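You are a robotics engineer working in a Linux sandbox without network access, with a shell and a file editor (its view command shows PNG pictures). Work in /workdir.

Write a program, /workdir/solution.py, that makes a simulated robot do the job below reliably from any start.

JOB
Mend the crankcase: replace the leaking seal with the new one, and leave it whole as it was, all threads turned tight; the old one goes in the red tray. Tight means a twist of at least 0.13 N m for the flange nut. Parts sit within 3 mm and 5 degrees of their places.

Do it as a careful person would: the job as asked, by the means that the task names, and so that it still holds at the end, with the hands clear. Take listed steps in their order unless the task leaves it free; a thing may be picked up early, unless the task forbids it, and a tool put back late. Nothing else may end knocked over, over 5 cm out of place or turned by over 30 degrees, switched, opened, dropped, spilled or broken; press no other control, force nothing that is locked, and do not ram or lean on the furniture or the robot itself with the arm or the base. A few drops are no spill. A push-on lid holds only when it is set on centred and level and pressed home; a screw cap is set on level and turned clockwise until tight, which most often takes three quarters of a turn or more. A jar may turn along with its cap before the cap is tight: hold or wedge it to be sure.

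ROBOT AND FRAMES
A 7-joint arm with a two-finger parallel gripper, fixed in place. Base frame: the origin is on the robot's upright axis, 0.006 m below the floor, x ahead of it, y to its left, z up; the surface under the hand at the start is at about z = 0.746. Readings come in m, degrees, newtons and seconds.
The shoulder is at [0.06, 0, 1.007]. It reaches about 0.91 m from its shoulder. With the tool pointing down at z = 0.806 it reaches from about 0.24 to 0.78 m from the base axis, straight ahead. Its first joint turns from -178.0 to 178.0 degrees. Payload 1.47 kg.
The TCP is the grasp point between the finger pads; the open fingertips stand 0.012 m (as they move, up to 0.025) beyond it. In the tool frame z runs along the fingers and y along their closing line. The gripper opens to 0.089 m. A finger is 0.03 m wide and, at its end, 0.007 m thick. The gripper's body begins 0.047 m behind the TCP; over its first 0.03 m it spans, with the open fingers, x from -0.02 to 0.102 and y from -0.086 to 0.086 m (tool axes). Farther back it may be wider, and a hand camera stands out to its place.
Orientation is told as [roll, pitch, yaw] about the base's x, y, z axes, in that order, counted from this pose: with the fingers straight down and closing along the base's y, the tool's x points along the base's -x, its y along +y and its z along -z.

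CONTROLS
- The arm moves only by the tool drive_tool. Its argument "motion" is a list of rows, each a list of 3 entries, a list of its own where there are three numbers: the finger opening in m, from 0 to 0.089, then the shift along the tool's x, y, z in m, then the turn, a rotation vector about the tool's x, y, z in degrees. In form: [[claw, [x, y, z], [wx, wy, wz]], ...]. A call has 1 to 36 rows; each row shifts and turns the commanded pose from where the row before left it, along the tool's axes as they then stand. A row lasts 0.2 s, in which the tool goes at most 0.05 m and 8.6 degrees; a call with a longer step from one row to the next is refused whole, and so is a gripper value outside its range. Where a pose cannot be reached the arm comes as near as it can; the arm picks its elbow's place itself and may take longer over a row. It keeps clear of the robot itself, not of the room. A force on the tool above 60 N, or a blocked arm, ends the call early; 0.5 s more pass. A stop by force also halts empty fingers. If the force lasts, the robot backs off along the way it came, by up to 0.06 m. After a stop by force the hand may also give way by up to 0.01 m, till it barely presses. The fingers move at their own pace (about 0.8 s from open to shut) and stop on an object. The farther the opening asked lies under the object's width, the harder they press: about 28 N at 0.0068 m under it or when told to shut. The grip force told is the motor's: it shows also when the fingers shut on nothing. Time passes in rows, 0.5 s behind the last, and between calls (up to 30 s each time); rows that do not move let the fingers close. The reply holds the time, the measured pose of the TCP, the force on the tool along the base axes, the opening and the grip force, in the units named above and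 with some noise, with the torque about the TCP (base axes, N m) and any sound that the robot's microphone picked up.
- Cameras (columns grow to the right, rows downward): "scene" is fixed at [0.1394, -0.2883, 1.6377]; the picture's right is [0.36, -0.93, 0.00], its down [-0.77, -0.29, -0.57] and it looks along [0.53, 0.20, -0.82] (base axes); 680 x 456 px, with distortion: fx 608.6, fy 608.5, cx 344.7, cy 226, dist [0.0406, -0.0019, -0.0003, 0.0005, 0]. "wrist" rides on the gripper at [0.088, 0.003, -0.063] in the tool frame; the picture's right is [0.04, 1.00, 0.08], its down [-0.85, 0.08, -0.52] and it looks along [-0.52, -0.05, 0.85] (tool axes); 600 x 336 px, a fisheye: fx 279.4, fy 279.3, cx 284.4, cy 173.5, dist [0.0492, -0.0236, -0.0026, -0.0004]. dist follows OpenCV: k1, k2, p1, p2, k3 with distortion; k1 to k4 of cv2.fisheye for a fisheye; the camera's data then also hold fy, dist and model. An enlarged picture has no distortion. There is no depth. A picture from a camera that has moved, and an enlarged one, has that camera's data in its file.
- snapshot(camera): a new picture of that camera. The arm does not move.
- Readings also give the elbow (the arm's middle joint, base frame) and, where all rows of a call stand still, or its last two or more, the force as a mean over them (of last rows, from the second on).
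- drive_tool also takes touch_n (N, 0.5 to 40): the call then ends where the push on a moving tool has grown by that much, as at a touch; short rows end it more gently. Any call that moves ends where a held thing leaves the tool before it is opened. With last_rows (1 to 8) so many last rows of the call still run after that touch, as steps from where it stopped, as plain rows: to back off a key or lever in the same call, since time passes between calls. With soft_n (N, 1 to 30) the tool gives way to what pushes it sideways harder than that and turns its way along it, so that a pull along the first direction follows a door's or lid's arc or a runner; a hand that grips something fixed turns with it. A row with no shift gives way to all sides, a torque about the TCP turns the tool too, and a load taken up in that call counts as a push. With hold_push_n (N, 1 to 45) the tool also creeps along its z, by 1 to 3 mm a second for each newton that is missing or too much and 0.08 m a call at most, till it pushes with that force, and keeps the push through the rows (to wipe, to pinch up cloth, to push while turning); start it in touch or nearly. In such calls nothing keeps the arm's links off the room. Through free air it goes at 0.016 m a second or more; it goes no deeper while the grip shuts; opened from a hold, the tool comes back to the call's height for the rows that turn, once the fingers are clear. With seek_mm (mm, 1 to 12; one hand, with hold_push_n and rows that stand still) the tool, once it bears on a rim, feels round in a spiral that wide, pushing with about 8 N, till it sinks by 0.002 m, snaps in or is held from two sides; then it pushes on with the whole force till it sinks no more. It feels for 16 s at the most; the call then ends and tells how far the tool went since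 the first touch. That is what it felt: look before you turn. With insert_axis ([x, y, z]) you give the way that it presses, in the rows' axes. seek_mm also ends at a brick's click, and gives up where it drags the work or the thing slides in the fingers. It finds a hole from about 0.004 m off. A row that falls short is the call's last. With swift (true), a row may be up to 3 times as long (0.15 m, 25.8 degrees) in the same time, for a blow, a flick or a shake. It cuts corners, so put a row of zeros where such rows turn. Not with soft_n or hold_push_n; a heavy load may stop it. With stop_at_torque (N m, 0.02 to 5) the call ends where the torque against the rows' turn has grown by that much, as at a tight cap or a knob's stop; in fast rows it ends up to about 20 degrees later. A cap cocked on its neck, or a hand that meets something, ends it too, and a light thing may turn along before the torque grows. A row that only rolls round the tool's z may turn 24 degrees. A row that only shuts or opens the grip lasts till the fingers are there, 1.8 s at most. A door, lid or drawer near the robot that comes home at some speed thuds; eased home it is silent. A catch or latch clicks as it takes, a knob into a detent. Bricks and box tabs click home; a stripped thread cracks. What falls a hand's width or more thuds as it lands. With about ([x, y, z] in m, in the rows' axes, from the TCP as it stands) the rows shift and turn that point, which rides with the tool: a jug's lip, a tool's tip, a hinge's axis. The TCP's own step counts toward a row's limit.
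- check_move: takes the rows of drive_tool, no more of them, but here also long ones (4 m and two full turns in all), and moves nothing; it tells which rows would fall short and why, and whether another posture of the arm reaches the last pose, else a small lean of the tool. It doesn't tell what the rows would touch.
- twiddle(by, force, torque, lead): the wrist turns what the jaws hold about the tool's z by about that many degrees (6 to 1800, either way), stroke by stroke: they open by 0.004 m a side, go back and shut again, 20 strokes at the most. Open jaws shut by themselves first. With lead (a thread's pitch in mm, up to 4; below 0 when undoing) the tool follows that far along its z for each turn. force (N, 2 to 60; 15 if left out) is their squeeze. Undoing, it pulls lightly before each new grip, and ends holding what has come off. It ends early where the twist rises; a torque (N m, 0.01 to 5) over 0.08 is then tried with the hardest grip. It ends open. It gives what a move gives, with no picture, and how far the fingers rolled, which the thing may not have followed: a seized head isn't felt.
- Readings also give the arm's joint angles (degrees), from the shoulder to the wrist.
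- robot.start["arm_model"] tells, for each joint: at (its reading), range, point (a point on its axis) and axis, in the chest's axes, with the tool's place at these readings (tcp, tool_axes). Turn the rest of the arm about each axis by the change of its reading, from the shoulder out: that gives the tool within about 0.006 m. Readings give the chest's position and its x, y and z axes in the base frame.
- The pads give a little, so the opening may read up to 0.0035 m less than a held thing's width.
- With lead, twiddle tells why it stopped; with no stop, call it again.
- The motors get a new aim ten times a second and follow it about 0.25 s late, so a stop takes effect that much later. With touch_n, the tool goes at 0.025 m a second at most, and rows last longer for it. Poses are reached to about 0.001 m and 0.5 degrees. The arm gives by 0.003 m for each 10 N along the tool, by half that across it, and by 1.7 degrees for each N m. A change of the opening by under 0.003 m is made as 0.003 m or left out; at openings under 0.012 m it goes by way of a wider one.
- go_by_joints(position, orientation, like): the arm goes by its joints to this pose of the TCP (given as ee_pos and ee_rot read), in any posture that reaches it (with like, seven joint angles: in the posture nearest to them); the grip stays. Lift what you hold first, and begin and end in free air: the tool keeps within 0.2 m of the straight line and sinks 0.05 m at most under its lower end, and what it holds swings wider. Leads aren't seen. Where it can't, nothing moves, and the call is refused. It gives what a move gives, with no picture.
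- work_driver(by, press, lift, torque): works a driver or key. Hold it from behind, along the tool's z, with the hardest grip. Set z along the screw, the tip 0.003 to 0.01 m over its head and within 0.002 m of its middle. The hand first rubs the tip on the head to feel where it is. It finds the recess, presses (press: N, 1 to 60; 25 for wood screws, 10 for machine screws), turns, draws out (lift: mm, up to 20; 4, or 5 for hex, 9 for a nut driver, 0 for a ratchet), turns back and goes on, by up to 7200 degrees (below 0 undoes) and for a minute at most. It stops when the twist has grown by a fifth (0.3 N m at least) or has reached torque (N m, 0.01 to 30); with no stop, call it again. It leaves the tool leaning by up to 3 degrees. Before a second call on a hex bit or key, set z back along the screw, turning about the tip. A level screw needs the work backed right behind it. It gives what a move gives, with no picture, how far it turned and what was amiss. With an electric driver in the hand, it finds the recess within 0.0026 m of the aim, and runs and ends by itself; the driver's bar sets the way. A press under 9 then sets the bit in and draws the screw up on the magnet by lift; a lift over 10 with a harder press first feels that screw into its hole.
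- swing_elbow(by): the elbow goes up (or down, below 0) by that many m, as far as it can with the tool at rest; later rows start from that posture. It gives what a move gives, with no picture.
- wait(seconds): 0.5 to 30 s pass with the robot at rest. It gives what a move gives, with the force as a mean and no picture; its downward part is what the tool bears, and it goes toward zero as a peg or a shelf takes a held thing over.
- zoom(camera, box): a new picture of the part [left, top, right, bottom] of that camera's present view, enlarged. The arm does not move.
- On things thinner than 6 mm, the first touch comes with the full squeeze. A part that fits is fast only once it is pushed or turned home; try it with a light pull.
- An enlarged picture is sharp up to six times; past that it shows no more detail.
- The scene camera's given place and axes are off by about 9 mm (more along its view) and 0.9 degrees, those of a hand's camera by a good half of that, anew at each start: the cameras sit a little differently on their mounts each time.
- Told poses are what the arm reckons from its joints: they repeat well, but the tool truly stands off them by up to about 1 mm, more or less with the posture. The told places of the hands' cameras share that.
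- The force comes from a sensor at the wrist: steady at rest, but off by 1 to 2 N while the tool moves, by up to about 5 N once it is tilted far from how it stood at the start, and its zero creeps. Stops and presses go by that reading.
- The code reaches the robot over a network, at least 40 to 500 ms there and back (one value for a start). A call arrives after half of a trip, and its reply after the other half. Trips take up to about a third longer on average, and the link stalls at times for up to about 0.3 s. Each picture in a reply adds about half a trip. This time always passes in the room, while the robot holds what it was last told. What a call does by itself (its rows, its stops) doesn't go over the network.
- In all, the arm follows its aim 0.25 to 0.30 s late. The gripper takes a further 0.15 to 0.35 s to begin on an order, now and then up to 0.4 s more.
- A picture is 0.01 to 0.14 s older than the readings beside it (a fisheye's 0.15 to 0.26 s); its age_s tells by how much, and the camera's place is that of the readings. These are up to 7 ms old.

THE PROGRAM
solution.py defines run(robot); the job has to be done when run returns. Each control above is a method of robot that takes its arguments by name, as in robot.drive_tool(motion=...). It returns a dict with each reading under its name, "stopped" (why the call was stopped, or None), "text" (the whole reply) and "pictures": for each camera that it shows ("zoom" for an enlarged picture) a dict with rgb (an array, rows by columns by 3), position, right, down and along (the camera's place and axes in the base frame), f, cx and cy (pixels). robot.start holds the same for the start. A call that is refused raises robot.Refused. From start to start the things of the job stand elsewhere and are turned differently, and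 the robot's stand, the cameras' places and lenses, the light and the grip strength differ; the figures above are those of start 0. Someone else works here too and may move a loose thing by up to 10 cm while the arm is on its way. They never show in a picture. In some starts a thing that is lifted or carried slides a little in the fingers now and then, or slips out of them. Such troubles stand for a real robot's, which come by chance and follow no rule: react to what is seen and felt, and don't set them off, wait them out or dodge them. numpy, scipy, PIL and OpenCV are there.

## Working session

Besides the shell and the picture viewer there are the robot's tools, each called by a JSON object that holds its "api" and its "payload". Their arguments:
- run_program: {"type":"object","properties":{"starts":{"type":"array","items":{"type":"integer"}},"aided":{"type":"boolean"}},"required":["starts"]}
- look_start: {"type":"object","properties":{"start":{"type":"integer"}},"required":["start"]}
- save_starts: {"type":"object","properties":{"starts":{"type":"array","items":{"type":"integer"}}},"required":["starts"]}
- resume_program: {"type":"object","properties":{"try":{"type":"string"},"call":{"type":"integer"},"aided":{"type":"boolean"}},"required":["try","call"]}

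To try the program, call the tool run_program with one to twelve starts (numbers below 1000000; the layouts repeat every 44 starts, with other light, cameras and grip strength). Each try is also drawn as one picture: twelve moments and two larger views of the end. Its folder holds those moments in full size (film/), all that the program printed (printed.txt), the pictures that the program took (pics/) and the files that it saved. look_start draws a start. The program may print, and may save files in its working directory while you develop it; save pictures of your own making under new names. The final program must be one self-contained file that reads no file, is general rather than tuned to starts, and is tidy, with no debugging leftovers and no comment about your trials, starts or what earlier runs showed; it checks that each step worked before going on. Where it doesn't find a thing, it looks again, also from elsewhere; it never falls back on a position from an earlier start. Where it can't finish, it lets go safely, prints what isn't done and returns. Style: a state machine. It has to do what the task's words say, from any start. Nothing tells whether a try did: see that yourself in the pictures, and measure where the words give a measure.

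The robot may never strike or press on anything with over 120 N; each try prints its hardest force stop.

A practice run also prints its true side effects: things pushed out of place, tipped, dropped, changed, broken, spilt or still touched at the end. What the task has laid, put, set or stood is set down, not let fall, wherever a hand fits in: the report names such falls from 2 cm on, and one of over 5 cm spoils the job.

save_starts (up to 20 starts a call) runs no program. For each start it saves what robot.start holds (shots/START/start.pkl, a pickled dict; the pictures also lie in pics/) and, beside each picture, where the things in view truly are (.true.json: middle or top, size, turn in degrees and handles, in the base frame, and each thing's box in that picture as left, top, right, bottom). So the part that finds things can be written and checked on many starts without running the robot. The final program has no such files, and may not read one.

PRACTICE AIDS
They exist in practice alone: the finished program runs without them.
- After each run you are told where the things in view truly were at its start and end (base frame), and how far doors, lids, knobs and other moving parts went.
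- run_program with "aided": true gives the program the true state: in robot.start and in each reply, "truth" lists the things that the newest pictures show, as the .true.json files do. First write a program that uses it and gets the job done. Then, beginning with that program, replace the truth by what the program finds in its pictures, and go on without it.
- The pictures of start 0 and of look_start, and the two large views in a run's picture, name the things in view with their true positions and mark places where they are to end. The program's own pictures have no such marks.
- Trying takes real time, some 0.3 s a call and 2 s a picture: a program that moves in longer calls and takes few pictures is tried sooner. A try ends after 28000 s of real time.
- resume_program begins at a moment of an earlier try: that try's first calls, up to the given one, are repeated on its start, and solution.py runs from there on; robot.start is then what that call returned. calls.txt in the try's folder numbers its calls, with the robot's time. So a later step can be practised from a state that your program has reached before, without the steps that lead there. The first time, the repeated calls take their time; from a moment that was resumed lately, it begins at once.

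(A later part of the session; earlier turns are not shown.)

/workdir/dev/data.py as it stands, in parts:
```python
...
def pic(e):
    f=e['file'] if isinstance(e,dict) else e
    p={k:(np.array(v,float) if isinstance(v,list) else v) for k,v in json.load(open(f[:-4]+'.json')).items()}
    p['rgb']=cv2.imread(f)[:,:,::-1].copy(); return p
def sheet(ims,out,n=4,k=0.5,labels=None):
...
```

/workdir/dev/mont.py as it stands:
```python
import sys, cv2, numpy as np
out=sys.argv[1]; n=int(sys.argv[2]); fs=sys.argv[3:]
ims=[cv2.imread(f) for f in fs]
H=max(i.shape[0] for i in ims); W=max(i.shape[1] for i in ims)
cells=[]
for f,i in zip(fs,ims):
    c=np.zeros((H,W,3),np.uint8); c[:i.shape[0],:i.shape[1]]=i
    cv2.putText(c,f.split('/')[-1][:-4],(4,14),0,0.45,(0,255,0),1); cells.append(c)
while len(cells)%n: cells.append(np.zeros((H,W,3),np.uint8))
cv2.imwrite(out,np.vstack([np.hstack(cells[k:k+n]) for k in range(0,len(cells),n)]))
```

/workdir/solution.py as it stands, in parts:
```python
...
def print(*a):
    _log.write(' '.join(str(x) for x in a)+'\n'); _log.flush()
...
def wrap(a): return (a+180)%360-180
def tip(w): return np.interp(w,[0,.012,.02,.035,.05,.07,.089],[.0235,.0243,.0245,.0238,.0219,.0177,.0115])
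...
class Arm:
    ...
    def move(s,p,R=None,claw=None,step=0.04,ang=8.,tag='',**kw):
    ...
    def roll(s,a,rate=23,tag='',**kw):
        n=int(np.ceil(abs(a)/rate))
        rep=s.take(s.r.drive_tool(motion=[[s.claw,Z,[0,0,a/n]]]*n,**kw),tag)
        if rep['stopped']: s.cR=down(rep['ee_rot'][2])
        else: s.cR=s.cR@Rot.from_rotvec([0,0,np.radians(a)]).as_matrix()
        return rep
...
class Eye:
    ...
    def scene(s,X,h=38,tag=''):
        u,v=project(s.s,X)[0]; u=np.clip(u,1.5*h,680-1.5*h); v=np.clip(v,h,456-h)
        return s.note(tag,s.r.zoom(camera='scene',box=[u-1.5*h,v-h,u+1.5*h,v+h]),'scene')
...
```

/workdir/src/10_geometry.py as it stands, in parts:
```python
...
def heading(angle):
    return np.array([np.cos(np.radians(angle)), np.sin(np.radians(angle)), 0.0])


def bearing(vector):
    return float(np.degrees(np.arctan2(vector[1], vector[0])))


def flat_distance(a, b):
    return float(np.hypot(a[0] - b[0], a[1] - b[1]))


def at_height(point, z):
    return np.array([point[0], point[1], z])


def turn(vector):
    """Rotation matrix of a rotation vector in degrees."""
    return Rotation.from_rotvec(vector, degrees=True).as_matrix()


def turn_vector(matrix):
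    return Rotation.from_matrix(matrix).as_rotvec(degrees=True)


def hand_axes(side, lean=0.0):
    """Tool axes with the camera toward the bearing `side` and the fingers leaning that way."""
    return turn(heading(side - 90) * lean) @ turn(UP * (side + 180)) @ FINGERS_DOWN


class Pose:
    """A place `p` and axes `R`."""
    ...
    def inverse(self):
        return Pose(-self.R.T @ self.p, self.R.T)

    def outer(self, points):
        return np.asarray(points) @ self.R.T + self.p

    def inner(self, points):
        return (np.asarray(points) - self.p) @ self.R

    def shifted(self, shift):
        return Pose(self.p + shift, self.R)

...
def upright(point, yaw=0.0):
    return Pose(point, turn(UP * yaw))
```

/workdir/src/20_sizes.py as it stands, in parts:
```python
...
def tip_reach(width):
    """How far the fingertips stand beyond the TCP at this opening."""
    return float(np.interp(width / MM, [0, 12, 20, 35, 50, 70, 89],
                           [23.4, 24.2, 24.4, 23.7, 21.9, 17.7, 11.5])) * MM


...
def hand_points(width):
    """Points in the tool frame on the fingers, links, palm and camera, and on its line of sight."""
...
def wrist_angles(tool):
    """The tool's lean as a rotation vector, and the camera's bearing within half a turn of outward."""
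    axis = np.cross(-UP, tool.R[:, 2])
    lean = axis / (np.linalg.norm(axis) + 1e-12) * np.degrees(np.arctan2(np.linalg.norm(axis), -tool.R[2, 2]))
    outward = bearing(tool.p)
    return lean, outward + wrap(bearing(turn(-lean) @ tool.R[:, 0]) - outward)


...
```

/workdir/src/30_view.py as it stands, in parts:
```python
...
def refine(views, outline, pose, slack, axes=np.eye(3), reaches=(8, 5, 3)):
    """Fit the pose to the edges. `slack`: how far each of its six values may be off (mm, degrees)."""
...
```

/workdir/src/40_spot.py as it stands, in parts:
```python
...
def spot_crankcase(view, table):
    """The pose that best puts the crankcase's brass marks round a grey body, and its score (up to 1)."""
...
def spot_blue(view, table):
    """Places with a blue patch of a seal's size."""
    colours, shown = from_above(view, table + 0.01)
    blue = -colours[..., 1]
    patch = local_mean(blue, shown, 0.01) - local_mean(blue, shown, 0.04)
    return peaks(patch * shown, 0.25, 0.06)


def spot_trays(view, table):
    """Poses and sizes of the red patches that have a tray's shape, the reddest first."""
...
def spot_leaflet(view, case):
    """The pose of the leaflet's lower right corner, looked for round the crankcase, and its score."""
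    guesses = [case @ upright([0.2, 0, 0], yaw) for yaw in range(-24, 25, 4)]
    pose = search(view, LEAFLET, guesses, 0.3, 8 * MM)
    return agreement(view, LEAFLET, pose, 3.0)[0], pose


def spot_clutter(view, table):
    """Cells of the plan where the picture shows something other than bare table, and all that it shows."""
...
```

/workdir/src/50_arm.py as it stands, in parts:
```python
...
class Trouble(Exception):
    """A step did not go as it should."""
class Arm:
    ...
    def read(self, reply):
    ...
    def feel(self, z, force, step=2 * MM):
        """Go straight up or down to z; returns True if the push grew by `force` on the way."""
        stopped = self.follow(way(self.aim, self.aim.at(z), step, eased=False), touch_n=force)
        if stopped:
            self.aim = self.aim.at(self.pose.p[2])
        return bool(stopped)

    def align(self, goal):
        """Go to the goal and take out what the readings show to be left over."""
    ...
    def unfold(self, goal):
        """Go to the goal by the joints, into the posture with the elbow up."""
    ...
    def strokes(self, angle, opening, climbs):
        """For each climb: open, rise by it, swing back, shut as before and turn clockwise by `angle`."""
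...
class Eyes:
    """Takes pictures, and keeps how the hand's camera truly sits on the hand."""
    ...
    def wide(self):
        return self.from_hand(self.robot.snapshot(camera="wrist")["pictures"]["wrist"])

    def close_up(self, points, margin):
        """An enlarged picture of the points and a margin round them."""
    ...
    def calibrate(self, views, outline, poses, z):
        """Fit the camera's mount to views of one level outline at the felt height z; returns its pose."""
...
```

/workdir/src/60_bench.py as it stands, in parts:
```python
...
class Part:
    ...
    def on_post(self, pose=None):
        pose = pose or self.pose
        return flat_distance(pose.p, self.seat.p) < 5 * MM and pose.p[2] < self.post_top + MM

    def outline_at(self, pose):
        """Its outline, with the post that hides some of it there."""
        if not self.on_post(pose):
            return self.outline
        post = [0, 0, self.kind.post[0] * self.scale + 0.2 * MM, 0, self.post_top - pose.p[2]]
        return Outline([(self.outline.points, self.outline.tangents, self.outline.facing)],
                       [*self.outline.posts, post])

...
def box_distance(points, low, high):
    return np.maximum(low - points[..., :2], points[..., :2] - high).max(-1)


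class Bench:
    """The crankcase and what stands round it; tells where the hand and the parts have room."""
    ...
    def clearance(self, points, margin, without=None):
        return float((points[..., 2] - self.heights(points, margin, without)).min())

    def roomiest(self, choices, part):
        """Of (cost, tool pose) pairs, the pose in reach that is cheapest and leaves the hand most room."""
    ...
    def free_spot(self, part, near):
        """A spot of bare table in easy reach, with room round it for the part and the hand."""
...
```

```bash
cd /workdir && cat > src/65_match.py <<'E'
# ---------------------------------------------------------------- recognising a part from close by

GOOD_FIT = 0.55


def turned(pose, angles):
    return [pose @ upright(STILL, angle) for angle in angles]


def match(view, part, guess, reach):
    """The part's pose within `reach` of the guess and as high as the guess, or None if it is not there."""
    outline, period = part.outline_at(guess), part.kind.period
    angles = {0: [0], 60: range(-30, 30, 10), 360: range(-6, 7)}[period]
    pose = search(view, outline, turned(guess, angles), reach, max(0.5 * MM, reach / 25))
    pose = refine([view], outline, pose, [3, 3, 0, 0, 0, 10 * bool(period)])
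    return pose if agreement(view, outline, pose, 1.5)[0] > GOOD_FIT else None


def match_held(view, part, hold, reach):
    """How the part lies in the fingers, slid by up to `reach` from `hold`; None if it is not seen there."""
    axes, guess = view.tool.R, view.tool @ hold
    pinch = Pose(guess.outer(part.kind.pinch * part.scale), axes)
    steps = int(reach / MM)
    swings = np.linspace(-3 * steps, 3 * steps, 2 * steps + 1) * min(1, 0.04 / part.height)
    guesses = [pinch @ Pose(STILL, turn([0, swing, 0])) @ pinch.inverse() @ guess for swing in swings]
    pose = search(view, part.outline, guesses, reach, 0.7 * MM, axes.T[[0, 2]])
    pose = refine([view], part.outline, pose, [2, 0.3, 2, 0.3, 5, 0.5 * bool(part.kind.period)], axes)
    return view.tool.inverse() @ pose if agreement(view, part.outline, pose, 1.5)[0] > GOOD_FIT else None


E
cat > src/80_repair.py <<'E'
# ---------------------------------------------------------------- the job

TABLE_GUESS = 0.746
STROKE = 60
STROKE_LEAD = THREAD_LEAD * STROKE / 360
TIGHT, TIGHTEN_TO = 0.15, 0.19
SEAL_PUSHES = 20, 32, 40
MOST_TROUBLES = 6


class State(Enum):
    FIND_CRANKCASE = auto()
    MEASURE = auto()
    SURVEY = auto()
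    NEXT_STEP = auto()
    LOCATE = auto()
    SEARCH = auto()
    GRIP = auto()
    UNSCREW = auto()
    LIFT = auto()
    PARK = auto()
    DISCARD = auto()
    FIT = auto()
    PRESS = auto()
    SCREW = auto()
    RECOVER = auto()
    GIVE_UP = auto()
    WITHDRAW = auto()
    DONE = auto()


class Repair:
    """The state machine. Each state is the method of its name and returns the next state.

    A step of the plan takes one part to its goal. LOCATE looks at that part before and after
    everything that is done to it, and picks the next state from where it is seen to be.
    """

    def __init__(self, robot):
        self.robot = robot
        self.arm = Arm(robot)
        self.eyes = Eyes(robot, self.arm)
        self.state = State.FIND_CRANKCASE
        self.rough = self.bench = self.part = self.goal = None
        self.plan, self.troubles = [], []
        self.grips = 0

    def run(self):
        while self.state is not State.DONE:
            self.state = self.step()

    def step(self):
        try:
            return getattr(self, self.state.name.lower())()
        except (Trouble, self.robot.Refused) as trouble:
            self.troubles.append(str(trouble))
            return {State.GIVE_UP: State.WITHDRAW, State.WITHDRAW: State.DONE}.get(self.state, State.RECOVER)

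    # ------------------------------------------------------------ getting to know the bench

    def find_crankcase(self):
        """Spot it from where the hand is, else from other places over the bench, and go above it."""
        for outward in (None, 0, -45, -90, 45):
            if outward is not None:
                self.arm.unfold(Pose(heading(outward) * 0.45 + UP * (TABLE_GUESS + 0.37), hand_axes(outward + 150)))
            score, rough = max((spot_crankcase(view, TABLE_GUESS) for view in (self.eyes.wide(), self.eyes.scene())),
                               key=lambda found: found[0])
            if score > 0.62:
                self.arm.unfold(Pose(rough.outer([-0.04, 0, 0.32]), hand_axes(rough.yaw)))
                self.arm.move(self.arm.aim)
                score, self.rough = spot_crankcase(self.eyes.wide(), TABLE_GUESS)
                if score > 0.62 and flat_distance(rough.p, self.rough.p) < 0.06:
                    return State.MEASURE
        raise Trouble("the crankcase was not found")

    def measure(self):
        """Calibrate the hand's camera on the pump's label, then place the crankcase by its nuts."""
        arm, label = self.arm, self.rough.shifted(UP * LABEL_HEIGHT)
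        views, poses = [], []
        arm.claw = 0.0
        for side, aside, above in ((0, (-35, 45), 95), (0, (-35, -45), 95), (120, (0, 0), 65),
                                   (-120, (0, 0), 65), (0, (0, 0), 65)):
            arm.move(Pose(label.outer(np.array([*aside, above]) * MM), hand_axes(label.yaw + side)))
            view = self.eyes.close_up(label.outer(LABEL.points), 0.022)
            pose = search(view, LABEL, turned(label, [0] if poses else range(-12, 13, 4)), 0.026, MM)
            pose = refine([view], LABEL, pose, [3, 3, 10, 0, 0, 5], reaches=(12, 8, 5, 3))
            if agreement(view, LABEL, pose, 1.5)[0] < GOOD_FIT:
                raise Trouble("the pump's label was not seen")
            views.append(view)
            poses.append(pose)
            label = upright(at_height(np.mean([p.p for p in poses], 0), label.p[2]), pose.yaw)
        arm.move(Pose(label.p + UP * 0.045, arm.aim.R))
        if not arm.feel(label.p[2] - 0.015, 4):
            raise Trouble("the pump's top was not felt")
        top = arm.pose.p[2] - tip_reach(arm.width)
        arm.move(arm.aim.shifted(UP * 0.03))
        label, scale = self.eyes.calibrate(views, LABEL, poses, top)

        self.bench = Bench(label.shifted(-UP * LABEL_HEIGHT * scale), scale)
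        places = [self.look_at(nut, 6 * MM) for nut in self.bench.nuts]
        if None in places:
            raise Trouble("not all three nuts were seen")
        middle = np.mean([place.p for place in places], 0)
        scale = np.mean([flat_distance(place.p, middle) for place in places]) / STUD_CIRCLE
        yaw = label.yaw + np.mean([wrap(bearing(place.p - middle) - label.yaw, 120) for place in places])
        self.bench = Bench(upright(at_height(middle, top - LABEL_HEIGHT * scale), yaw), scale)
        return State.SURVEY

    def survey(self):
        """Look round from above for the leaflet, the tray, the new seal and bare table; make the plan."""
        bench = self.bench
        views = list(self.look_round(bench.case.p))
        clutter, shown = np.any([spot_clutter(view, bench.table) for view in views], 0)
        bench.clutter = clutter | ~shown
        score, leaflet = max((spot_leaflet(view, bench.case) for view in views), key=lambda found: found[0])
        bench.leaflet = leaflet if score > 0.3 else None
        for view in views:
            self.note_tray(view)
        blue = [(strength - flat_distance(point, bench.case.p), point)
                for view in views for strength, point in spot_blue(view, bench.table)]
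        if blue:
            bench.new_seal.pose = upright(at_height(max(blue, key=lambda found: found[0])[1], bench.table))
        covers = [*bench.nuts, *bench.spacers, bench.pump, bench.shield]
        self.plan = [(part, State.PARK) for part in covers] + [(bench.old_seal, State.DISCARD)]
        self.plan += [(part, State.FIT) for part in (bench.new_seal, *covers[::-1])]
        return State.NEXT_STEP

    def look_round(self, point):
        """Wide pictures from above the point, to its sides."""
        outward = bearing(point)
        place = heading(outward) * np.clip(np.hypot(*point[:2]), 0.4, 0.62) + UP * (self.bench.table + 0.29)
        for side in (-90, 0, 90):
            self.travel(Pose(place, hand_axes(outward + side)), WIDEST)
            yield self.eyes.wide()

    def note_tray(self, view):
        """Take the tray's place from the picture if it shows one near the crankcase."""
        for pose, size in spot_trays(view, self.bench.table):
            if flat_distance(pose.p, self.bench.case.p) < 0.5:
                self.bench.tray, self.bench.tray_size = pose, size
                return True
        return False

    # ------------------------------------------------------------ moving about and looking

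    def travel(self, goal, opening=None):
        """Go up, over everything on the way, and down to the goal."""
        arm, bench = self.arm, self.bench
        load = [hand_points(arm.claw), hand_points(opening or arm.claw)]
        load = np.concatenate(load + [part.hold.outer(part.surface()) for part in bench.parts if part.hold])
        direct = np.array([pose.outer(load) for pose in way(arm.aim, goal, 0.01, eased=False)])
        if np.linalg.norm((direct[-1] - arm.aim.outer(load))[:, :2], axis=1).max() < 0.02:
            z = max(arm.aim.p[2], goal.p[2])
        else:
            swept = np.array([pose.outer(load) for pose in way(arm.aim.at(0), goal.at(0), 0.01, eased=False)])
            z = max(0.015 - bench.clearance(swept, 0.012), bench.table + 0.06 - swept[..., 2].min())
        corners = [pose.at(z) for pose in (arm.aim, goal) if pose.p[2] < z - MM]
        arm.claw = opening or arm.claw
        arm.move(*corners, goal)

    def above(self, tool, part):
        """The tool pose raised till the fingertips are clear of the part and of its post."""
        top = part.pose.outer(part.surface())[:, 2].max()
        top = max(top, part.post_top) + 0.012 if part.on_post() else top + 0.025
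        return tool.shifted(UP * (top - tool.outer(hand_points(part.opening))[:, 2].min()))

    def look_at(self, part, reach):
        """Go above where the part is thought to be, ready to grip; returns its pose as seen, or None."""
        self.travel(self.above(self.bench.grasp(part), part), part.opening)
        view = self.eyes.close_up(part.pose.outer(part.outline.points), reach)
        return match(view, part, part.pose, reach)

    def look_in_hand(self):
        """See how the held part lies in the fingers; returns True if it has slid since the last look."""
        part = self.part
        view = self.eyes.close_up((self.arm.pose @ part.hold).outer(part.outline.points), 6 * MM)
        seen = match_held(view, part, self.seen_hold, MM) or match_held(view, part, self.seen_hold, 8 * MM)
        if not seen:
            raise Trouble(f"the {part.name} is no longer seen in the fingers")
        slide = seen @ self.seen_hold.inverse()
        points = self.seen_hold.outer(part.outline.points)
        if np.linalg.norm(slide.outer(points) - points, axis=1).mean() < 0.8 * MM:
            return False
        part.hold, self.seen_hold = slide @ part.hold, seen
        return True

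    def holding(self):
        """Whether the fingers are still kept apart by the part they took."""
        return bool(self.part and self.part.hold) and self.arm.width > self.arm.claw + 0.15 * self.part.kind.squeeze

    def let_go(self, room=None):
        """Open the fingers, note where the part is left, and rise clear of it."""
        arm, part = self.arm, self.part
        if part.hold:
            part.pose, part.hold = arm.pose @ part.hold, None
        arm.grip(part.width + room if room else part.opening)
        arm.move(arm.aim.at(max(arm.aim.p[2], self.above(arm.aim, part).p[2])))

    # ------------------------------------------------------------ choosing what to do

    def next_step(self):
        self.troubles, self.grips = [], 0
        if not self.plan:
            print("Done: the new seal is in, the crankcase is whole and tight, the old seal is in the tray.")
            return State.WITHDRAW
        self.part, self.goal = self.plan.pop(0)
        return State.LOCATE

    def locate(self):
        part = self.part
        seen = part.pose and self.look_at(part, 4 * MM if part.on_post() else 15 * MM)
        if not seen:
            return State.SEARCH
        moved = flat_distance(seen.p, part.pose.p)
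        part.pose = seen
        if moved > 4 * MM:
            return State.LOCATE
        if self.goal is State.FIT and part.on_post():
            if not part.fast:
                return State.SCREW if part.kind is NUT else State.PRESS
            if np.linalg.norm(seen.p - part.seat.p) < 2 * MM:
                return State.NEXT_STEP
        if self.goal is State.PARK and not part.on_post():
            return State.NEXT_STEP
        if self.goal is State.DISCARD and not part.on_post() and self.in_tray(part):
            return State.NEXT_STEP
        return State.GRIP

    def in_tray(self, part):
        bench = self.bench
        self.arm.move(self.arm.aim.at(bench.table + 0.16))
        self.note_tray(self.eyes.wide())
        return box_distance(bench.tray.inner(part.pose.p), -bench.tray_size / 2, bench.tray_size / 2) < -0.012

    def search(self):
        raise Trouble(f"the {self.part.name} was not found")

    # ------------------------------------------------------------ taking a part

    def close_on(self, part):
        """Go down round the part from above it and shut the fingers."""
        arm, grasp = self.arm, self.bench.grasp(part)
        self.travel(self.above(grasp, part), part.opening)
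        arm.align(arm.aim)
        if arm.feel(grasp.p[2], 7, 5 * MM):
            raise Trouble(f"the fingers met something on the way to the {part.name}")
        arm.grip(part.width - part.kind.squeeze)
        if not -3.5 * MM < arm.width - part.width < 2 * MM:
            raise Trouble(f"the fingers did not shut on the {part.name}")

    def grip(self):
        arm, part = self.arm, self.part
        self.grips += 1
        if self.grips > MOST_TROUBLES:
            raise Trouble(f"the {part.name} does not stay where it is put")
        self.close_on(part)
        side = wrist_angles(arm.aim)[1]
        guess = upright(part.pose.p, side - part.kind.sides[0])
        view = self.eyes.close_up(guess.outer(part.outline.points), 6 * MM)
        seen = match(view, part, guess, 3 * MM)
        if not seen:
            raise Trouble(f"the {part.name} was not seen between the fingers")
        part.pose, part.hold = seen, view.tool.inverse() @ seen
        self.seen_hold = match_held(view, part, part.hold, MM) or part.hold
        self.square = np.linalg.norm(wrist_angles(arm.aim)[0]) < 2
        if part.on_post() and part.fast and self.goal is not State.FIT:
            part.seat = upright(seen.p, seen.yaw if part.kind is PUMP else part.seat.yaw)
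        part.fast = False
        return State.UNSCREW if part.kind is NUT and part.on_post() else State.LIFT

    def stroke_end(self, nut, way_round):
        """The camera's bearing at the end of a stroke: clockwise for 1, the other way for -1."""
        outward = bearing(nut.seat.p)
        most = WRIST_RANGE - STROKE / 2
        middle = wrap(nut.side - outward)
        return outward + middle + np.clip(np.clip(middle, -most, most) - middle, -15, 15) - way_round * STROKE / 2

    def unscrew(self):
        """Undo the nut by strokes that keep the hand off the pump, till a light pull lifts it."""
        arm, nut = self.arm, self.part
        arm.roll(wrist_angles(arm.aim)[1] - self.stroke_end(nut, -1))
        left = max(0, nut.seat.p[2] + THREAD_LENGTH * nut.scale - nut.pose.p[2])
        climbs = [STROKE_LEAD] * int(left / STROKE_LEAD)
        for _ in range(8):
            arm.strokes(-STROKE, nut.opening, climbs + [0])
            z = arm.aim.p[2]
            if not arm.feel(z + 6 * MM, 5) and self.holding():
                return State.LIFT
            arm.grip(nut.opening)
            arm.move(arm.aim.at(z))
            arm.grip(nut.width - nut.kind.squeeze)
            climbs = [STROKE_LEAD, 0]
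        raise Trouble("the nut does not come off")

    def lift(self):
        arm, part = self.arm, self.part
        if part.on_post():
            rise = part.post_top + 6 * MM - (arm.aim @ part.hold).p[2]
            if arm.feel(arm.aim.p[2] + rise, 40 if part.kind.post is SHAFT else 12, 5 * MM):
                raise Trouble(f"the {part.name} does not come off")
        else:
            arm.move(arm.aim.shifted(UP * 0.012))
        return self.goal if self.square or self.goal is not State.FIT else State.PARK

    # ------------------------------------------------------------ putting it down

    def resting(self, axes, spot):
        """The tool pose with these axes at which the held part, or else a finger, rests on the spot."""
        part, tool = self.part, Pose(STILL, axes)
        surface = (tool @ part.hold).outer(part.surface())
        lowest = min(surface[:, 2].min(), tool.outer(hand_points(part.width))[:, 2].min())
        return tool.shifted(spot - at_height((tool @ part.hold).p, lowest))

    def set_down(self, spot, leans=(0,)):
        """Carry the held part to the spot and lower it till it touches."""
        arm, part = self.arm, self.part
        for _ in range(3):
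            level = [turn(UP * yaw) @ part.hold.R.T for yaw in range(0, 360, 15)]
            side = wrist_angles(arm.aim)[1]
            tool = self.bench.roomiest(
                [(lean / 8 + abs(wrap(bearing(axes[:, 0]) - side)) / 150,
                  self.resting(turn(heading(bearing(axes[:, 0]) - 90) * lean) @ axes, spot))
                 for axes in level for lean in leans], part)
            self.travel(tool.shifted(UP * 0.01))
            if not self.look_in_hand():
                break
        if not arm.feel(tool.p[2] - 0.012, 9 if part.kind is PUMP else 3.5):
            raise Trouble(f"nothing was felt under the {part.name}")
        if abs(arm.pose.p[2] - tool.p[2]) > 4 * MM:
            raise Trouble(f"the {part.name} did not come down level with its spot")

    def park(self):
        part = self.part
        self.set_down(self.bench.free_spot(part, part.pose.p))
        self.let_go()
        part.pose = upright(at_height(part.pose.p, self.bench.table), part.pose.yaw)
        return State.LOCATE

    def discard(self):
        arm, bench, part = self.arm, self.bench, self.part
        places = [bench.tray.p] if bench.tray else []
        for place, side in [(place, side) for place in places + [bench.case.p] for side in (-70, 0, 70)]:
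            outward = bearing(place)
            self.travel(Pose(heading(outward) * min(np.hypot(*place[:2]), 0.68) + UP * (bench.table + 0.2),
                             hand_axes(outward + side)))
            if self.note_tray(self.eyes.wide()):
                break
        else:
            raise Trouble("the red tray was not found")
        self.set_down(bench.tray.p + UP * TRAY_FLOOR, (0, 8, 16, 24, 32))
        self.let_go(8 * MM)
        part.pose = upright(at_height(part.pose.p, bench.table + TRAY_FLOOR))
        return State.LOCATE

    def fit(self):
        """Lower the held part over its post, feeling round for the way in if it lands on the tip."""
        arm, part = self.arm, self.part
        seat = part.seat
        if part.kind is NUT:
            seat = upright(seat.p + UP * THREAD_LENGTH * part.scale, self.stroke_end(part, -1))
        over = UP * (part.post_top + 4 * MM - seat.p[2])
        self.travel(seat.shifted(over) @ part.hold.inverse())
        if self.look_in_hand() and self.grips < 3:
            return State.PARK
        force, short = {NUT: (3.5, 1.3 * MM), SPACER: (6, 2 * MM), PUMP: (11, 2 * MM),
                        SHIELD: (6, 2 * MM), NEW_SEAL: (8, 25 * MM)}[part.kind]
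        for offset in [np.zeros(3)] + [heading(part.side + angle) * 1.2 * MM for angle in (0, 180, 90, 270)]:
            tool = seat.shifted(offset) @ part.hold.inverse()
            arm.align(tool.at(arm.aim.p[2]))
            for _ in range(2):
                arm.feel(tool.p[2] - 4 * MM, force, 2.5 * MM)
                if arm.pose.p[2] - tool.p[2] < short:
                    part.fast = part.kind not in (NUT, NEW_SEAL)
                    if part.kind is NUT:
                        arm.roll(STROKE)
                    self.let_go()
                    part.pose = upright(seat.p, part.pose.yaw)
                    return State.PRESS if part.kind is NEW_SEAL else State.LOCATE
            arm.move(arm.aim.shifted(UP * 4 * MM))
            self.look_in_hand()
        raise Trouble(f"the {part.name} does not go on")

    # ------------------------------------------------------------ making it fast

    def press(self):
        """Push the seal home with a fingertip on either side of the shaft."""
        arm, seal = self.arm, self.part
        opening = 2 * SHAFT[0] * seal.scale + 6 * MM
        home = Pose(seal.seat.p + UP * (seal.height + tip_reach(opening)), hand_axes(seal.side))
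        self.travel(self.above(home, seal), opening)
        arm.align(arm.aim)
        for force in SEAL_PUSHES:
            arm.feel(home.p[2] - 0.03, force, 3 * MM)
            if arm.heard:
                break
        proud = arm.pose.p[2] - home.p[2]
        arm.move(self.above(home, seal))
        if proud > MM:
            raise Trouble("the new seal does not go home")
        seal.pose, seal.fast = seal.seat, True
        return State.LOCATE

    def screw(self):
        """Run the nut down by quick strokes, feel for its seat by slow ones, and tighten it by small turns."""
        arm, nut = self.arm, self.part
        slack = arm.twist
        self.close_on(nut)
        end = self.stroke_end(nut, 1)
        seated = arm.roll(wrist_angles(arm.aim)[1] - end, 5, stop_at_torque=0.06)
        quick = int((nut.pose.p[2] - nut.seat.p[2]) / STROKE_LEAD) - 6
        if quick > 0 and not seated:
            arm.strokes(STROKE, nut.opening, [-STROKE_LEAD] * quick)
        lowest = nut.grasp(end).p[2] + nut.seat.p[2] - nut.pose.p[2]
        for _ in range(18):
            while seated or arm.twist - slack > 0.05:
                if self.tighten(slack, end):
                    self.let_go()
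                    nut.pose, nut.fast = nut.seat, True
                    return State.LOCATE
                seated = arm.roll(max(0, wrist_angles(arm.aim)[1] - end), 5, stop_at_torque=0.06)
            arm.grip(nut.opening)
            arm.move(arm.aim.at(max(lowest, arm.aim.p[2] - STROKE_LEAD)))
            arm.roll(-STROKE)
            slack = arm.twist
            arm.grip(nut.width - nut.kind.squeeze)
            seated = arm.roll(STROKE, 5, stop_at_torque=0.06)
        raise Trouble("the nut does not get tight")

    def tighten(self, slack, end):
        """Turn on by small steps while the twist grows; returns False if the nut turns freely after all."""
        arm, twists = self.arm, [self.arm.twist - slack]
        while twists[-1] < TIGHTEN_TO and wrist_angles(arm.aim)[1] > end - 18:
            arm.roll(3)
            twists.append(arm.twist - slack)
            if max(twists) < 0.04:
                return False
            if twists[-1] < max(twists) - 0.03:
                break
        if max(twists) < TIGHT:
            raise Trouble("the fingers slipped round the nut before it was tight")
        return True

    # ------------------------------------------------------------ trouble, and the end

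    def recover(self):
        """Put down or let go of what is in the hand, and take the step up again."""
        if len(self.troubles) > MOST_TROUBLES:
            return State.GIVE_UP
        if not self.part:
            self.arm.move(self.arm.aim.at(TABLE_GUESS + 0.32))
            return State.FIND_CRANKCASE
        if self.holding() and not self.part.on_post(self.arm.pose @ self.part.hold):
            return State.PARK
        if self.part.pose:
            self.let_go()
        return State.LOCATE

    def give_up(self):
        arm, part = self.arm, self.part
        tasks = {State.PARK: "take off the {}", State.DISCARD: "put the {} in the red tray", State.FIT: "fit the {}"}
        left = [tasks[goal].format(part.name) for part, goal in [(part, self.goal)] + self.plan if part]
        print(f"Stopped: {self.troubles[-1]}. Not done: {', '.join(left) or 'the whole job'}.")
        if self.holding():
            arm.feel(self.bench.table, 9, 5 * MM)
        if part and part.pose:
            self.let_go()
        return State.WITHDRAW

    def withdraw(self):
        arm = self.arm
        if self.bench:
            outward = bearing(self.bench.case.p)
            self.travel(Pose(heading(outward) * 0.42 + UP * (self.bench.table + 0.32), hand_axes(outward)), WIDEST)
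        else:
            arm.move(arm.aim.at(TABLE_GUESS + 0.32))
        return State.DONE


def run(robot):
    Repair(robot).run()
E
cat > dev/wrap.py <<'E'


# ================= dev wrapper (not part of the final program)
import pickle as _pk, zlib as _zl, io as _io, json as _js, base64 as _b64, time as _tm, traceback as _tb, os as _os
_LOG=open('log.txt','w')
def _log(*a): _LOG.write(' '.join(str(x) for x in a)+'\n'); _LOG.flush()
def _r(v,k=1): return np.round(np.asarray(v,float),k).tolist()
class _Robot:
    def __init__(s,r,n): s._r=r; s.start=r.start; s.Refused=r.Refused; s.n=n; s.truth=[]; s.clock=0
    def __getattr__(s,name):
        def call(**kw):
            s.n+=1
            try: rep=getattr(s._r,name)(**kw)
            except s.Refused as e: _log('  #%d'%s.n,name,'REFUSED',e); raise
            if 'ee_pos' in rep:
                s.clock=rep['clock']
                _log('  #%d'%s.n,'t%.0f'%rep['clock'],name[:5],len(kw.get('motion',[])),{k[:5]:v for k,v in kw.items() if k not in('motion','position','orientation','like')} or '',_r(np.array(rep['ee_pos'])*1e3),rep['ee_rot'],'F',rep['contact_force'],'T',rep['ft_torque'][2],'w',round(rep['width']*1e3,1),rep['gripper_force'],'j',_r(rep['joint angles'][2::2],0),('STOP '+rep['stopped'][:110]) if rep['stopped'] else '',('HEARD '+str(rep['heard'])) if rep.get('heard') else '')
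            else:
                s.truth=rep.get('truth') or []
                for p in rep['pictures'].values(): p['call']=s.n
                _log('  #%d'%s.n,name,kw.get('camera'))
            return rep
        return call
_NAMES={'nut':'flange nut','spacer':'steel spacer','pump':'three-legged pump'}
def _true(part,pose):
    ts=[t for t in _RB.truth if t['name']==_NAMES.get(part.name,part.name)]
    if not ts or pose is None: return ''
    t=min(ts,key=lambda t:flat_distance(t['centre'],pose.p))
    return 'true %s foot %s tilt %s yaw %s'%(_r(np.array(t['centre'][:2])*1e3,0),t['foot_top_z'][0],t['tilt'],t['yaw'])
_ag=agreement; _last=[0]
def agreement(*a,**k):
    v=_ag(*a,**k); _last[0]=round(float(v.max()),2); return v
_m=match
def match(view,part,guess,reach,*a,**k):
    t=_tm.time(); p=_m(view,part,guess,reach,*a,**k)
    _log('    match',part.name,'score',_last[0],'guess',_r(guess.p*1e3),'->',p and (_r(p.p*1e3),round(p.yaw,1),round(p.tilt)),_true(part,p or guess),'(%.1fs)'%(_tm.time()-t)); return p
_mh=match_held
def match_held(view,part,hold,reach):
    t=_tm.time(); p=_mh(view,part,hold,reach)
    _log('    held',part.name,'score',_last[0],'d',p and (_r((p.outer(part.outline.points)-hold.outer(part.outline.points)).mean(0)*1e3,2),_r(turn_vector(p.R@hold.R.T))),p and _r((view.tool@p).p*1e3),_true(part,view.tool@hold),'(%.1fs)'%(_tm.time()-t)); return p
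_G=globals()
class _P(_pk.Pickler):
    def persistent_id(s,o):
        if isinstance(o,_Robot): return '_RB'
        if isinstance(o,State): return 'State.'+o.name
        if isinstance(o,Kind): return [k for k,v in _G.items() if v is o][0]
        if isinstance(o,type) and _G.get(o.__name__) is o and o.__name__ in ('Pose','Outline','Part','Bench','Arm','Eyes','Repair','View','Tray'): return o.__name__
class _U(_pk.Unpickler):
    def persistent_load(s,k): return eval(k,_G)
def run(robot):
    global _RB
    _RB=_Robot(robot,_RESUME_CALL); _os.makedirs('st',exist_ok=True)
    job=_U(_io.BytesIO(_zl.decompress(_b64.b64decode(_RESUME)))).load() if _RESUME else Repair(_RB)
    job.eyes.lens=dict(job.eyes.lens,rgb=np.zeros_like(job.eyes.lens['rgb']))
    t0=_tm.time(); states={}; nt=0
    try:
        _PATCH(job)
        while job.state is not State.DONE:
            b=_io.BytesIO(); _P(b).dump(job); states.setdefault(_RB.n,_zl.compress(b.getvalue()))
            _log('STATE',job.state.name,job.part and job.part.name,job.goal and job.goal.name,'call',_RB.n,'t',_RB.clock,'real %.0f'%(_tm.time()-t0))
            if _UNTIL(job): break
            s=job.state; k=len(job.troubles); job.state=job.step()
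            if len(job.troubles)>k:
                _log('TROUBLE',job.troubles[-1]); nt+=1
                if nt<4: print('trouble',_RB.n,s.name,job.troubles[-1][:80])
            if s is State.MEASURE and job.bench:
                d=job.eyes; _log('  mount',_r((d.mount.p-d.told_mount.p)*1e3,2),_r(turn_vector(d.mount.R@d.told_mount.R.T),2),'case',_r(job.bench.case.p*1e3),round(job.bench.case.yaw,2),'scale',round(job.bench.scale,4))
            if s is State.SURVEY:
                B=job.bench; _log('  survey',[(p and (_r(B.case.inner(p.p)*1e3,0),round(wrap(p.yaw-B.case.yaw)))) for p in (B.leaflet,B.tray,B.new_seal.pose)])
    except Exception:
        _log(_tb.format_exc()); print(_tb.format_exc()[-300:])
    _pk.dump(states,open('states.pkl','wb'))
E
cat > dev/build.py <<'E'
"""build.py final | build.py dev [until-expr] [run call] [patch-code]"""
import sys,glob,pickle,base64
src=''.join(open(f).read() for f in sorted(glob.glob('/workdir/src/*.py')))
if sys.argv[1]=='dev':
    a=sys.argv[2:]+['']*4
    src+=open('/workdir/dev/wrap.py').read()
    res=base64.b64encode(pickle.load(open(f'/workdir/runs/{a[1]}/states.pkl','rb'))[int(a[2])]).decode() if a[1] else ''
    src+=f'\n_UNTIL=lambda job: {a[0] or False}\n_RESUME={res!r}\n_RESUME_CALL={a[2] or 0}\ndef _PATCH(job):\n    exec({a[3]!r},_G,dict(job=job))\n'
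open('/workdir/solution.py','w').write(src); compile(src,'solution.py','exec')
E
python3 dev/build.py dev "job.part is not None and job.part is job.bench.nuts[1]"
```

```text
(no output)
```

{"api": "run_program", "payload": {"starts": [1,8], "aided": true}}

```text
start 1: the program ran to its end; ended at 326 s after 211 calls; force stops 0; side effects: none; picture: runs/017_start1/film.png
truly, at the start (base frame, m): splash shield middle [0.566, -0.18, 0.812], turned -101.0 degrees; three-legged pump middle [0.587, -0.184, 0.857], turned -101.0 degrees; steel spacer middle [0.651, -0.196, 0.82], turned -101.0 degrees; steel spacer middle [0.537, -0.098, 0.82], turned -101.0 degrees; steel spacer middle [0.509, -0.246, 0.82], turned -101.0 degrees; new seal middle [0.714, -0.316, 0.741], turned -168.0 degrees; flange nut middle [0.651, -0.196, 0.829], turned -101.0 degrees; flange nut middle [0.537, -0.098, 0.829], turned -101.0 degrees; flange nut middle [0.509, -0.246, 0.829], turned -101.0 degrees; red tray top [0.681, 0.024, 0.739], turned -97.0 degrees; peg board middle [0.499, 0.055, 0.742], turned -124.0 degrees
truly, at the end (base frame, m): splash shield middle [0.566, -0.18, 0.812], turned -101.0 degrees; three-legged pump middle [0.587, -0.184, 0.857], turned -101.0 degrees; steel spacer middle [0.651, -0.196, 0.82], turned -101.0 degrees; steel spacer middle [0.537, -0.098, 0.82], turned -101.0 degrees; steel spacer middle [0.509, -0.246, 0.82], turned -101.0 degrees; new seal middle [0.714, -0.316, 0.741], turned -168.0 degrees; flange nut middle [0.651, -0.196, 0.829], turned -101.0 degrees; flange nut middle [0.537, -0.098, 0.829], turned -101.0 degrees; flange nut middle [0.509, -0.246, 0.829], turned -101.0 degrees; red tray top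 [0.681, 0.024, 0.739], turned -97.0 degrees; peg board middle [0.499, 0.055, 0.742], turned -124.0 degrees; red tray middle [0.681, 0.024, 0.745], turned -97.0 degrees
trouble 30 FIND_CRANKCASE the crankcase was not found
trouble 60 FIND_CRANKCASE the crankcase was not found
trouble 90 FIND_CRANKCASE the crankcase was not found
Stopped: the crankcase was not found. Not done: the whole job.

start 8: the program ran to its end; ended at 70 s after 57 calls; force stops 0; side effects: none; picture: runs/017_start8/film.png
truly, at the start (base frame, m): splash shield middle [0.576, 0.07, 0.83], turned -79.0 degrees; three-legged pump middle [0.598, 0.074, 0.877], turned -79.0 degrees; steel spacer middle [0.666, 0.088, 0.838], turned -79.0 degrees; steel spacer middle [0.515, 0.139, 0.838], turned -79.0 degrees; steel spacer middle [0.546, -0.017, 0.838], turned -79.0 degrees; new seal middle [0.744, 0.136, 0.754], turned -92.0 degrees; flange nut middle [0.666, 0.088, 0.848], turned -79.0 degrees; flange nut middle [0.515, 0.139, 0.848], turned -79.0 degrees; flange nut middle [0.546, -0.017, 0.848], turned -79.0 degrees; red tray top [0.604, 0.303, 0.752], turned -78.0 degrees; peg board middle [0.424, 0.307, 0.755], turned -50.0 degrees; red tray middle [0.604, 0.303, 0.759], turned -78.0 degrees
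truly, at the end (base frame, m): splash shield middle [0.576, 0.07, 0.83], turned -79.0 degrees; three-legged pump middle [0.598, 0.074, 0.877], turned -79.0 degrees; steel spacer middle [0.666, 0.088, 0.838], turned -79.0 degrees; steel spacer middle [0.515, 0.139, 0.838], turned -79.0 degrees; steel spacer middle [0.546, -0.017, 0.838], turned -79.0 degrees; new seal middle [0.744, 0.136, 0.754], turned -92.0 degrees; flange nut middle [0.666, 0.088, 0.848], turned -79.0 degrees; flange nut middle [0.515, 0.139, 0.848], turned -79.0 degrees; flange nut middle [0.546, -0.017, 0.848], turned -79.0 degrees; red tray top [0.604, 0.303, 0.752], turned -78.0 degrees; red tray middle [0.604, 0.303, 0.759], turned -78.0 degrees; peg board middle [0.424, 0.307, 0.755], turned -50.0 degrees
trouble 8 MEASURE the pump's label was not seen
trouble 16 MEASURE the pump's label was not seen
trouble 24 MEASURE the pump's label was not seen
Stopped: the pump's label was not seen. Not done: the whole job.
```

```bash
cd /workdir && head -14 runs/017_start1/log.txt; head -14 runs/017_start8/log.txt; ls runs/017_start1/pics | head -12; python3 dev/mont.py view/m.png 3 runs/017_start1/pics/006_wrist.png runs/017_start8/pics/006_wrist.png runs/017_start8/pics/008_*.png
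```

```text
  #1 snapshot wrist
STATE FIND_CRANKCASE None None call 1 t 0 real 0
  #2 snapshot wrist
  #3 snapshot scene
  #4 t5 go_by 0  [482.0, -176.4, 1065.5] [-0.1, 0.2, 168.3] F [0.1, -0.2, 0.0] T 0.0 w 88.7 0.0 j [2.0, 0.0, -11.0]  
  #5 t6 drive 3  [481.9, -176.7, 1066.0] [-0.1, 0.3, 168.2] F [0.0, -0.2, -0.2] T 0.0 w 88.7 0.0 j [2.0, 0.0, -11.0]  
  #6 snapshot wrist
  #7 t10 go_by 0  [449.9, 0.2, 1116.6] [0.0, -0.2, -30.0] F [-0.1, -0.1, -0.1] T 0.0 w 88.7 0.1 j [-10.0, -3.0, -147.0]  
  #8 snapshot wrist
  #9 snapshot scene
  #10 t15 go_by 0  [481.7, -177.5, 1066.3] [-0.1, -0.1, 167.7] F [0.2, -0.1, -0.2] T 0.0 w 88.7 0.2 j [-6.0, -0.0, -10.0]  
  #11 t16 drive 3  [481.7, -177.1, 1066.4] [-0.1, -0.1, 167.8] F [0.3, 0.0, -0.2] T 0.0 w 88.7 0.0 j [-6.0, -0.0, -10.0]  
  #12 snapshot wrist
  #13 t20 go_by 0  [317.4, -318.0, 1115.7] [0.1, 0.0, -75.1] F [0.1, -0.2, 0.1] T 0.0 w 88.7 0.0 j [-26.0, -6.0, -150.0]  
  #1 snapshot wrist
STATE FIND_CRANKCASE None None call 1 t 0 real 0
  #2 snapshot wrist
  #3 snapshot scene
  #4 t6 go_by 0  [529.2, 51.5, 1066.1] [0.0, -0.1, -171.1] F [-0.2, 0.0, 0.2] T -0.01 w 88.8 0.2 j [-4.0, -0.0, -2.0]  
  #5 t7 drive 3  [529.1, 51.8, 1066.2] [0.0, -0.1, -171.0] F [0.0, 0.0, 0.0] T -0.01 w 88.8 0.1 j [-4.0, -0.0, -3.0]  
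  #6 snapshot wrist
STATE MEASURE None None call 6 t 7.1 real 8
  #7 t10 drive 6  [539.7, 115.2, 1017.5] [0.0, 0.0, -171.1] F [0.0, -0.2, -0.2] T 0.0 w 0.0 19.9 j [-0.0, 0.0, 5.0]  
  #8 zoom wrist
TROUBLE the pump's label was not seen
STATE RECOVER None None call 8 t 10.2 real 11
  #9 t13 drive 4  [539.3, 115.0, 1066.4] [0.0, 0.0, -171.1] F [0.1, -0.2, -0.2] T 0.0 w 0.0 20.2 j [-0.0, 0.0, 5.0]  
STATE FIND_CRANKCASE None None call 9 t 12.8 real 13
000_scene.json
000_scene.png
000_wrist.json
000_wrist.png
001_wrist.json
001_wrist.png
002_wrist.json
002_wrist.png
003_scene.json
003_scene.png
007_wrist.json
007_wrist.png[ WARN:0@0.008] global loadsave.cpp:275 findDecoder imread_('runs/017_start1/pics/006_wrist.png'): can't open/read file: check file path/integrity
[ WARN:0@0.008] global loadsave.cpp:275 findDecoder imread_('runs/017_start8/pics/006_wrist.png'): can't open/read file: check file path/integrity
[ WARN:0@0.008] global loadsave.cpp:275 findDecoder imread_('runs/017_start8/pics/008_*.png'): can't open/read file: check file path/integrity
Traceback (most recent call last):
  File "/workdir/dev/mont.py", line 4, in <module>
    H=max(i.shape[0] for i in ims); W=max(i.shape[1] for i in ims)
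  File "/workdir/dev/mont.py", line 4, in <genexpr>
    H=max(i.shape[0] for i in ims); W=max(i.shape[1] for i in ims)
          ^^^^^^^
AttributeError: 'NoneType' object has no attribute 'shape'
```

View /workdir/view/m.png

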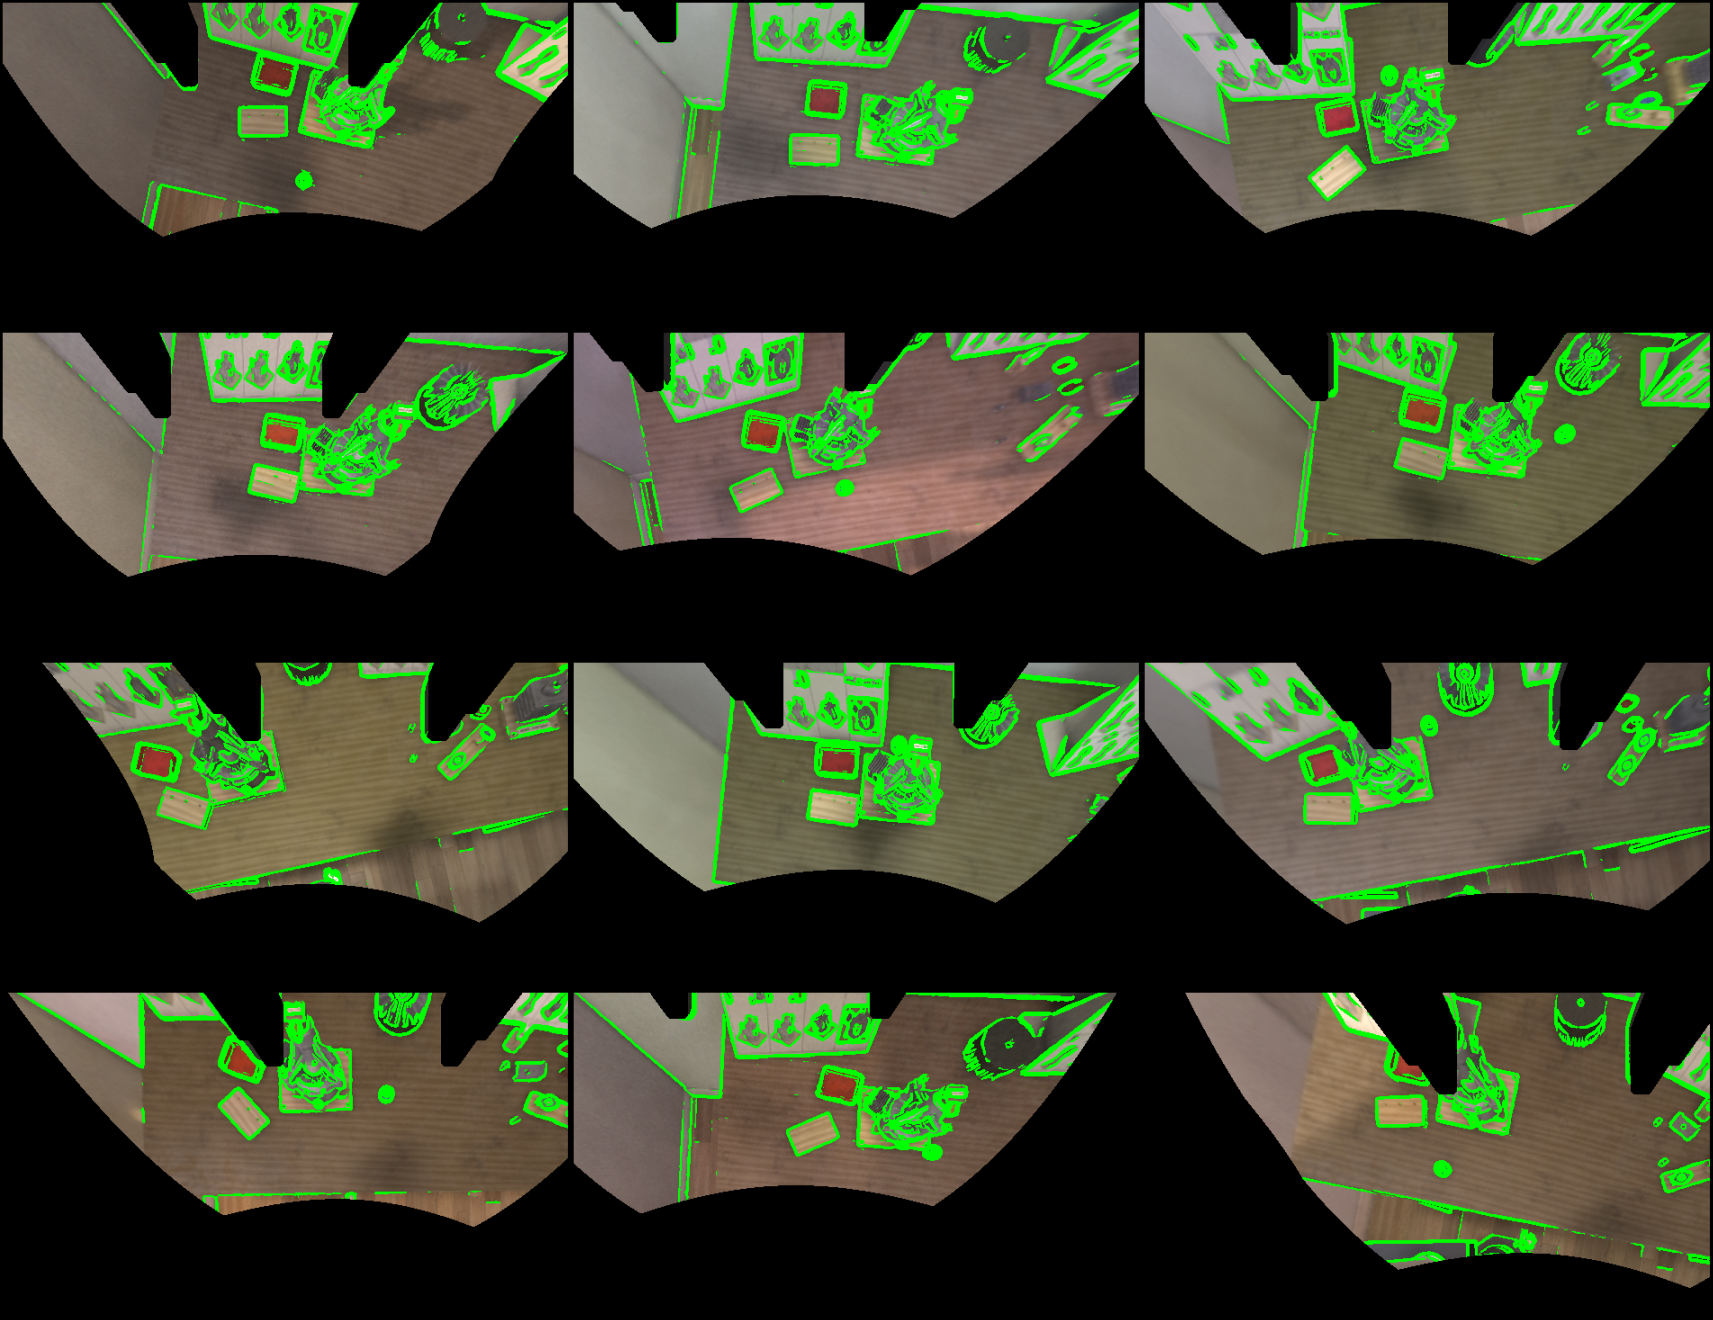

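```bash
cd /workdir && cat > dev/rp.py <<'E'
"""rp.py cols scale run:call,call ...  -> view/m.png ; files(run) maps call number -> picture file"""
import sys,glob,re; sys.path.insert(0,'/workdir/dev')
from data import *
def files(run):
    run=glob.glob(f'/workdir/runs/{run}')[0]
    ns=[int(m.group(1)) for l in open(run+'/log.txt') if (m:=re.match(r'  #(\d+) (snapshot|zoom) (wrist|scene)',l))]
    fs=sorted(glob.glob(run+'/pics/*.png'),key=lambda f:int(f.split('/')[-1].split('_')[0]))
    return dict(zip(ns,fs[len(fs)-len(ns):]))
if __name__=='__main__':
    ims=[];lb=[]
    for a in sys.argv[3:]:
        run,ns=a.split(':'); F=files(run)
        for n in ns.split(','):
            lo,hi=(n.split('-')*2)[:2]
            for k in F:
                if int(lo)<=k<=int(hi): ims.append(pic(F[k])['rgb']); lb.append(f'{run} #{k}')
    sheet(ims,'/workdir/view/m.png',int(sys.argv[1]),float(sys.argv[2]),lb)
E
head -12 runs/017_start8/calls.txt; python3 dev/rp.py 3 1 017_start1:6 017_start8:6,8
```

```text
1 0.1 s snapshot
2 0.5 s snapshot
3 0.9 s snapshot
4 5.7 s go_by_joints
5 7.1 s drive_tool
6 7.4 s snapshot
7 10.2 s drive_tool
8 10.4 s zoom
9 12.8 s drive_tool
10 13.1 s snapshot
11 13.4 s snapshot
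12 15.5 s go_by_joints
```

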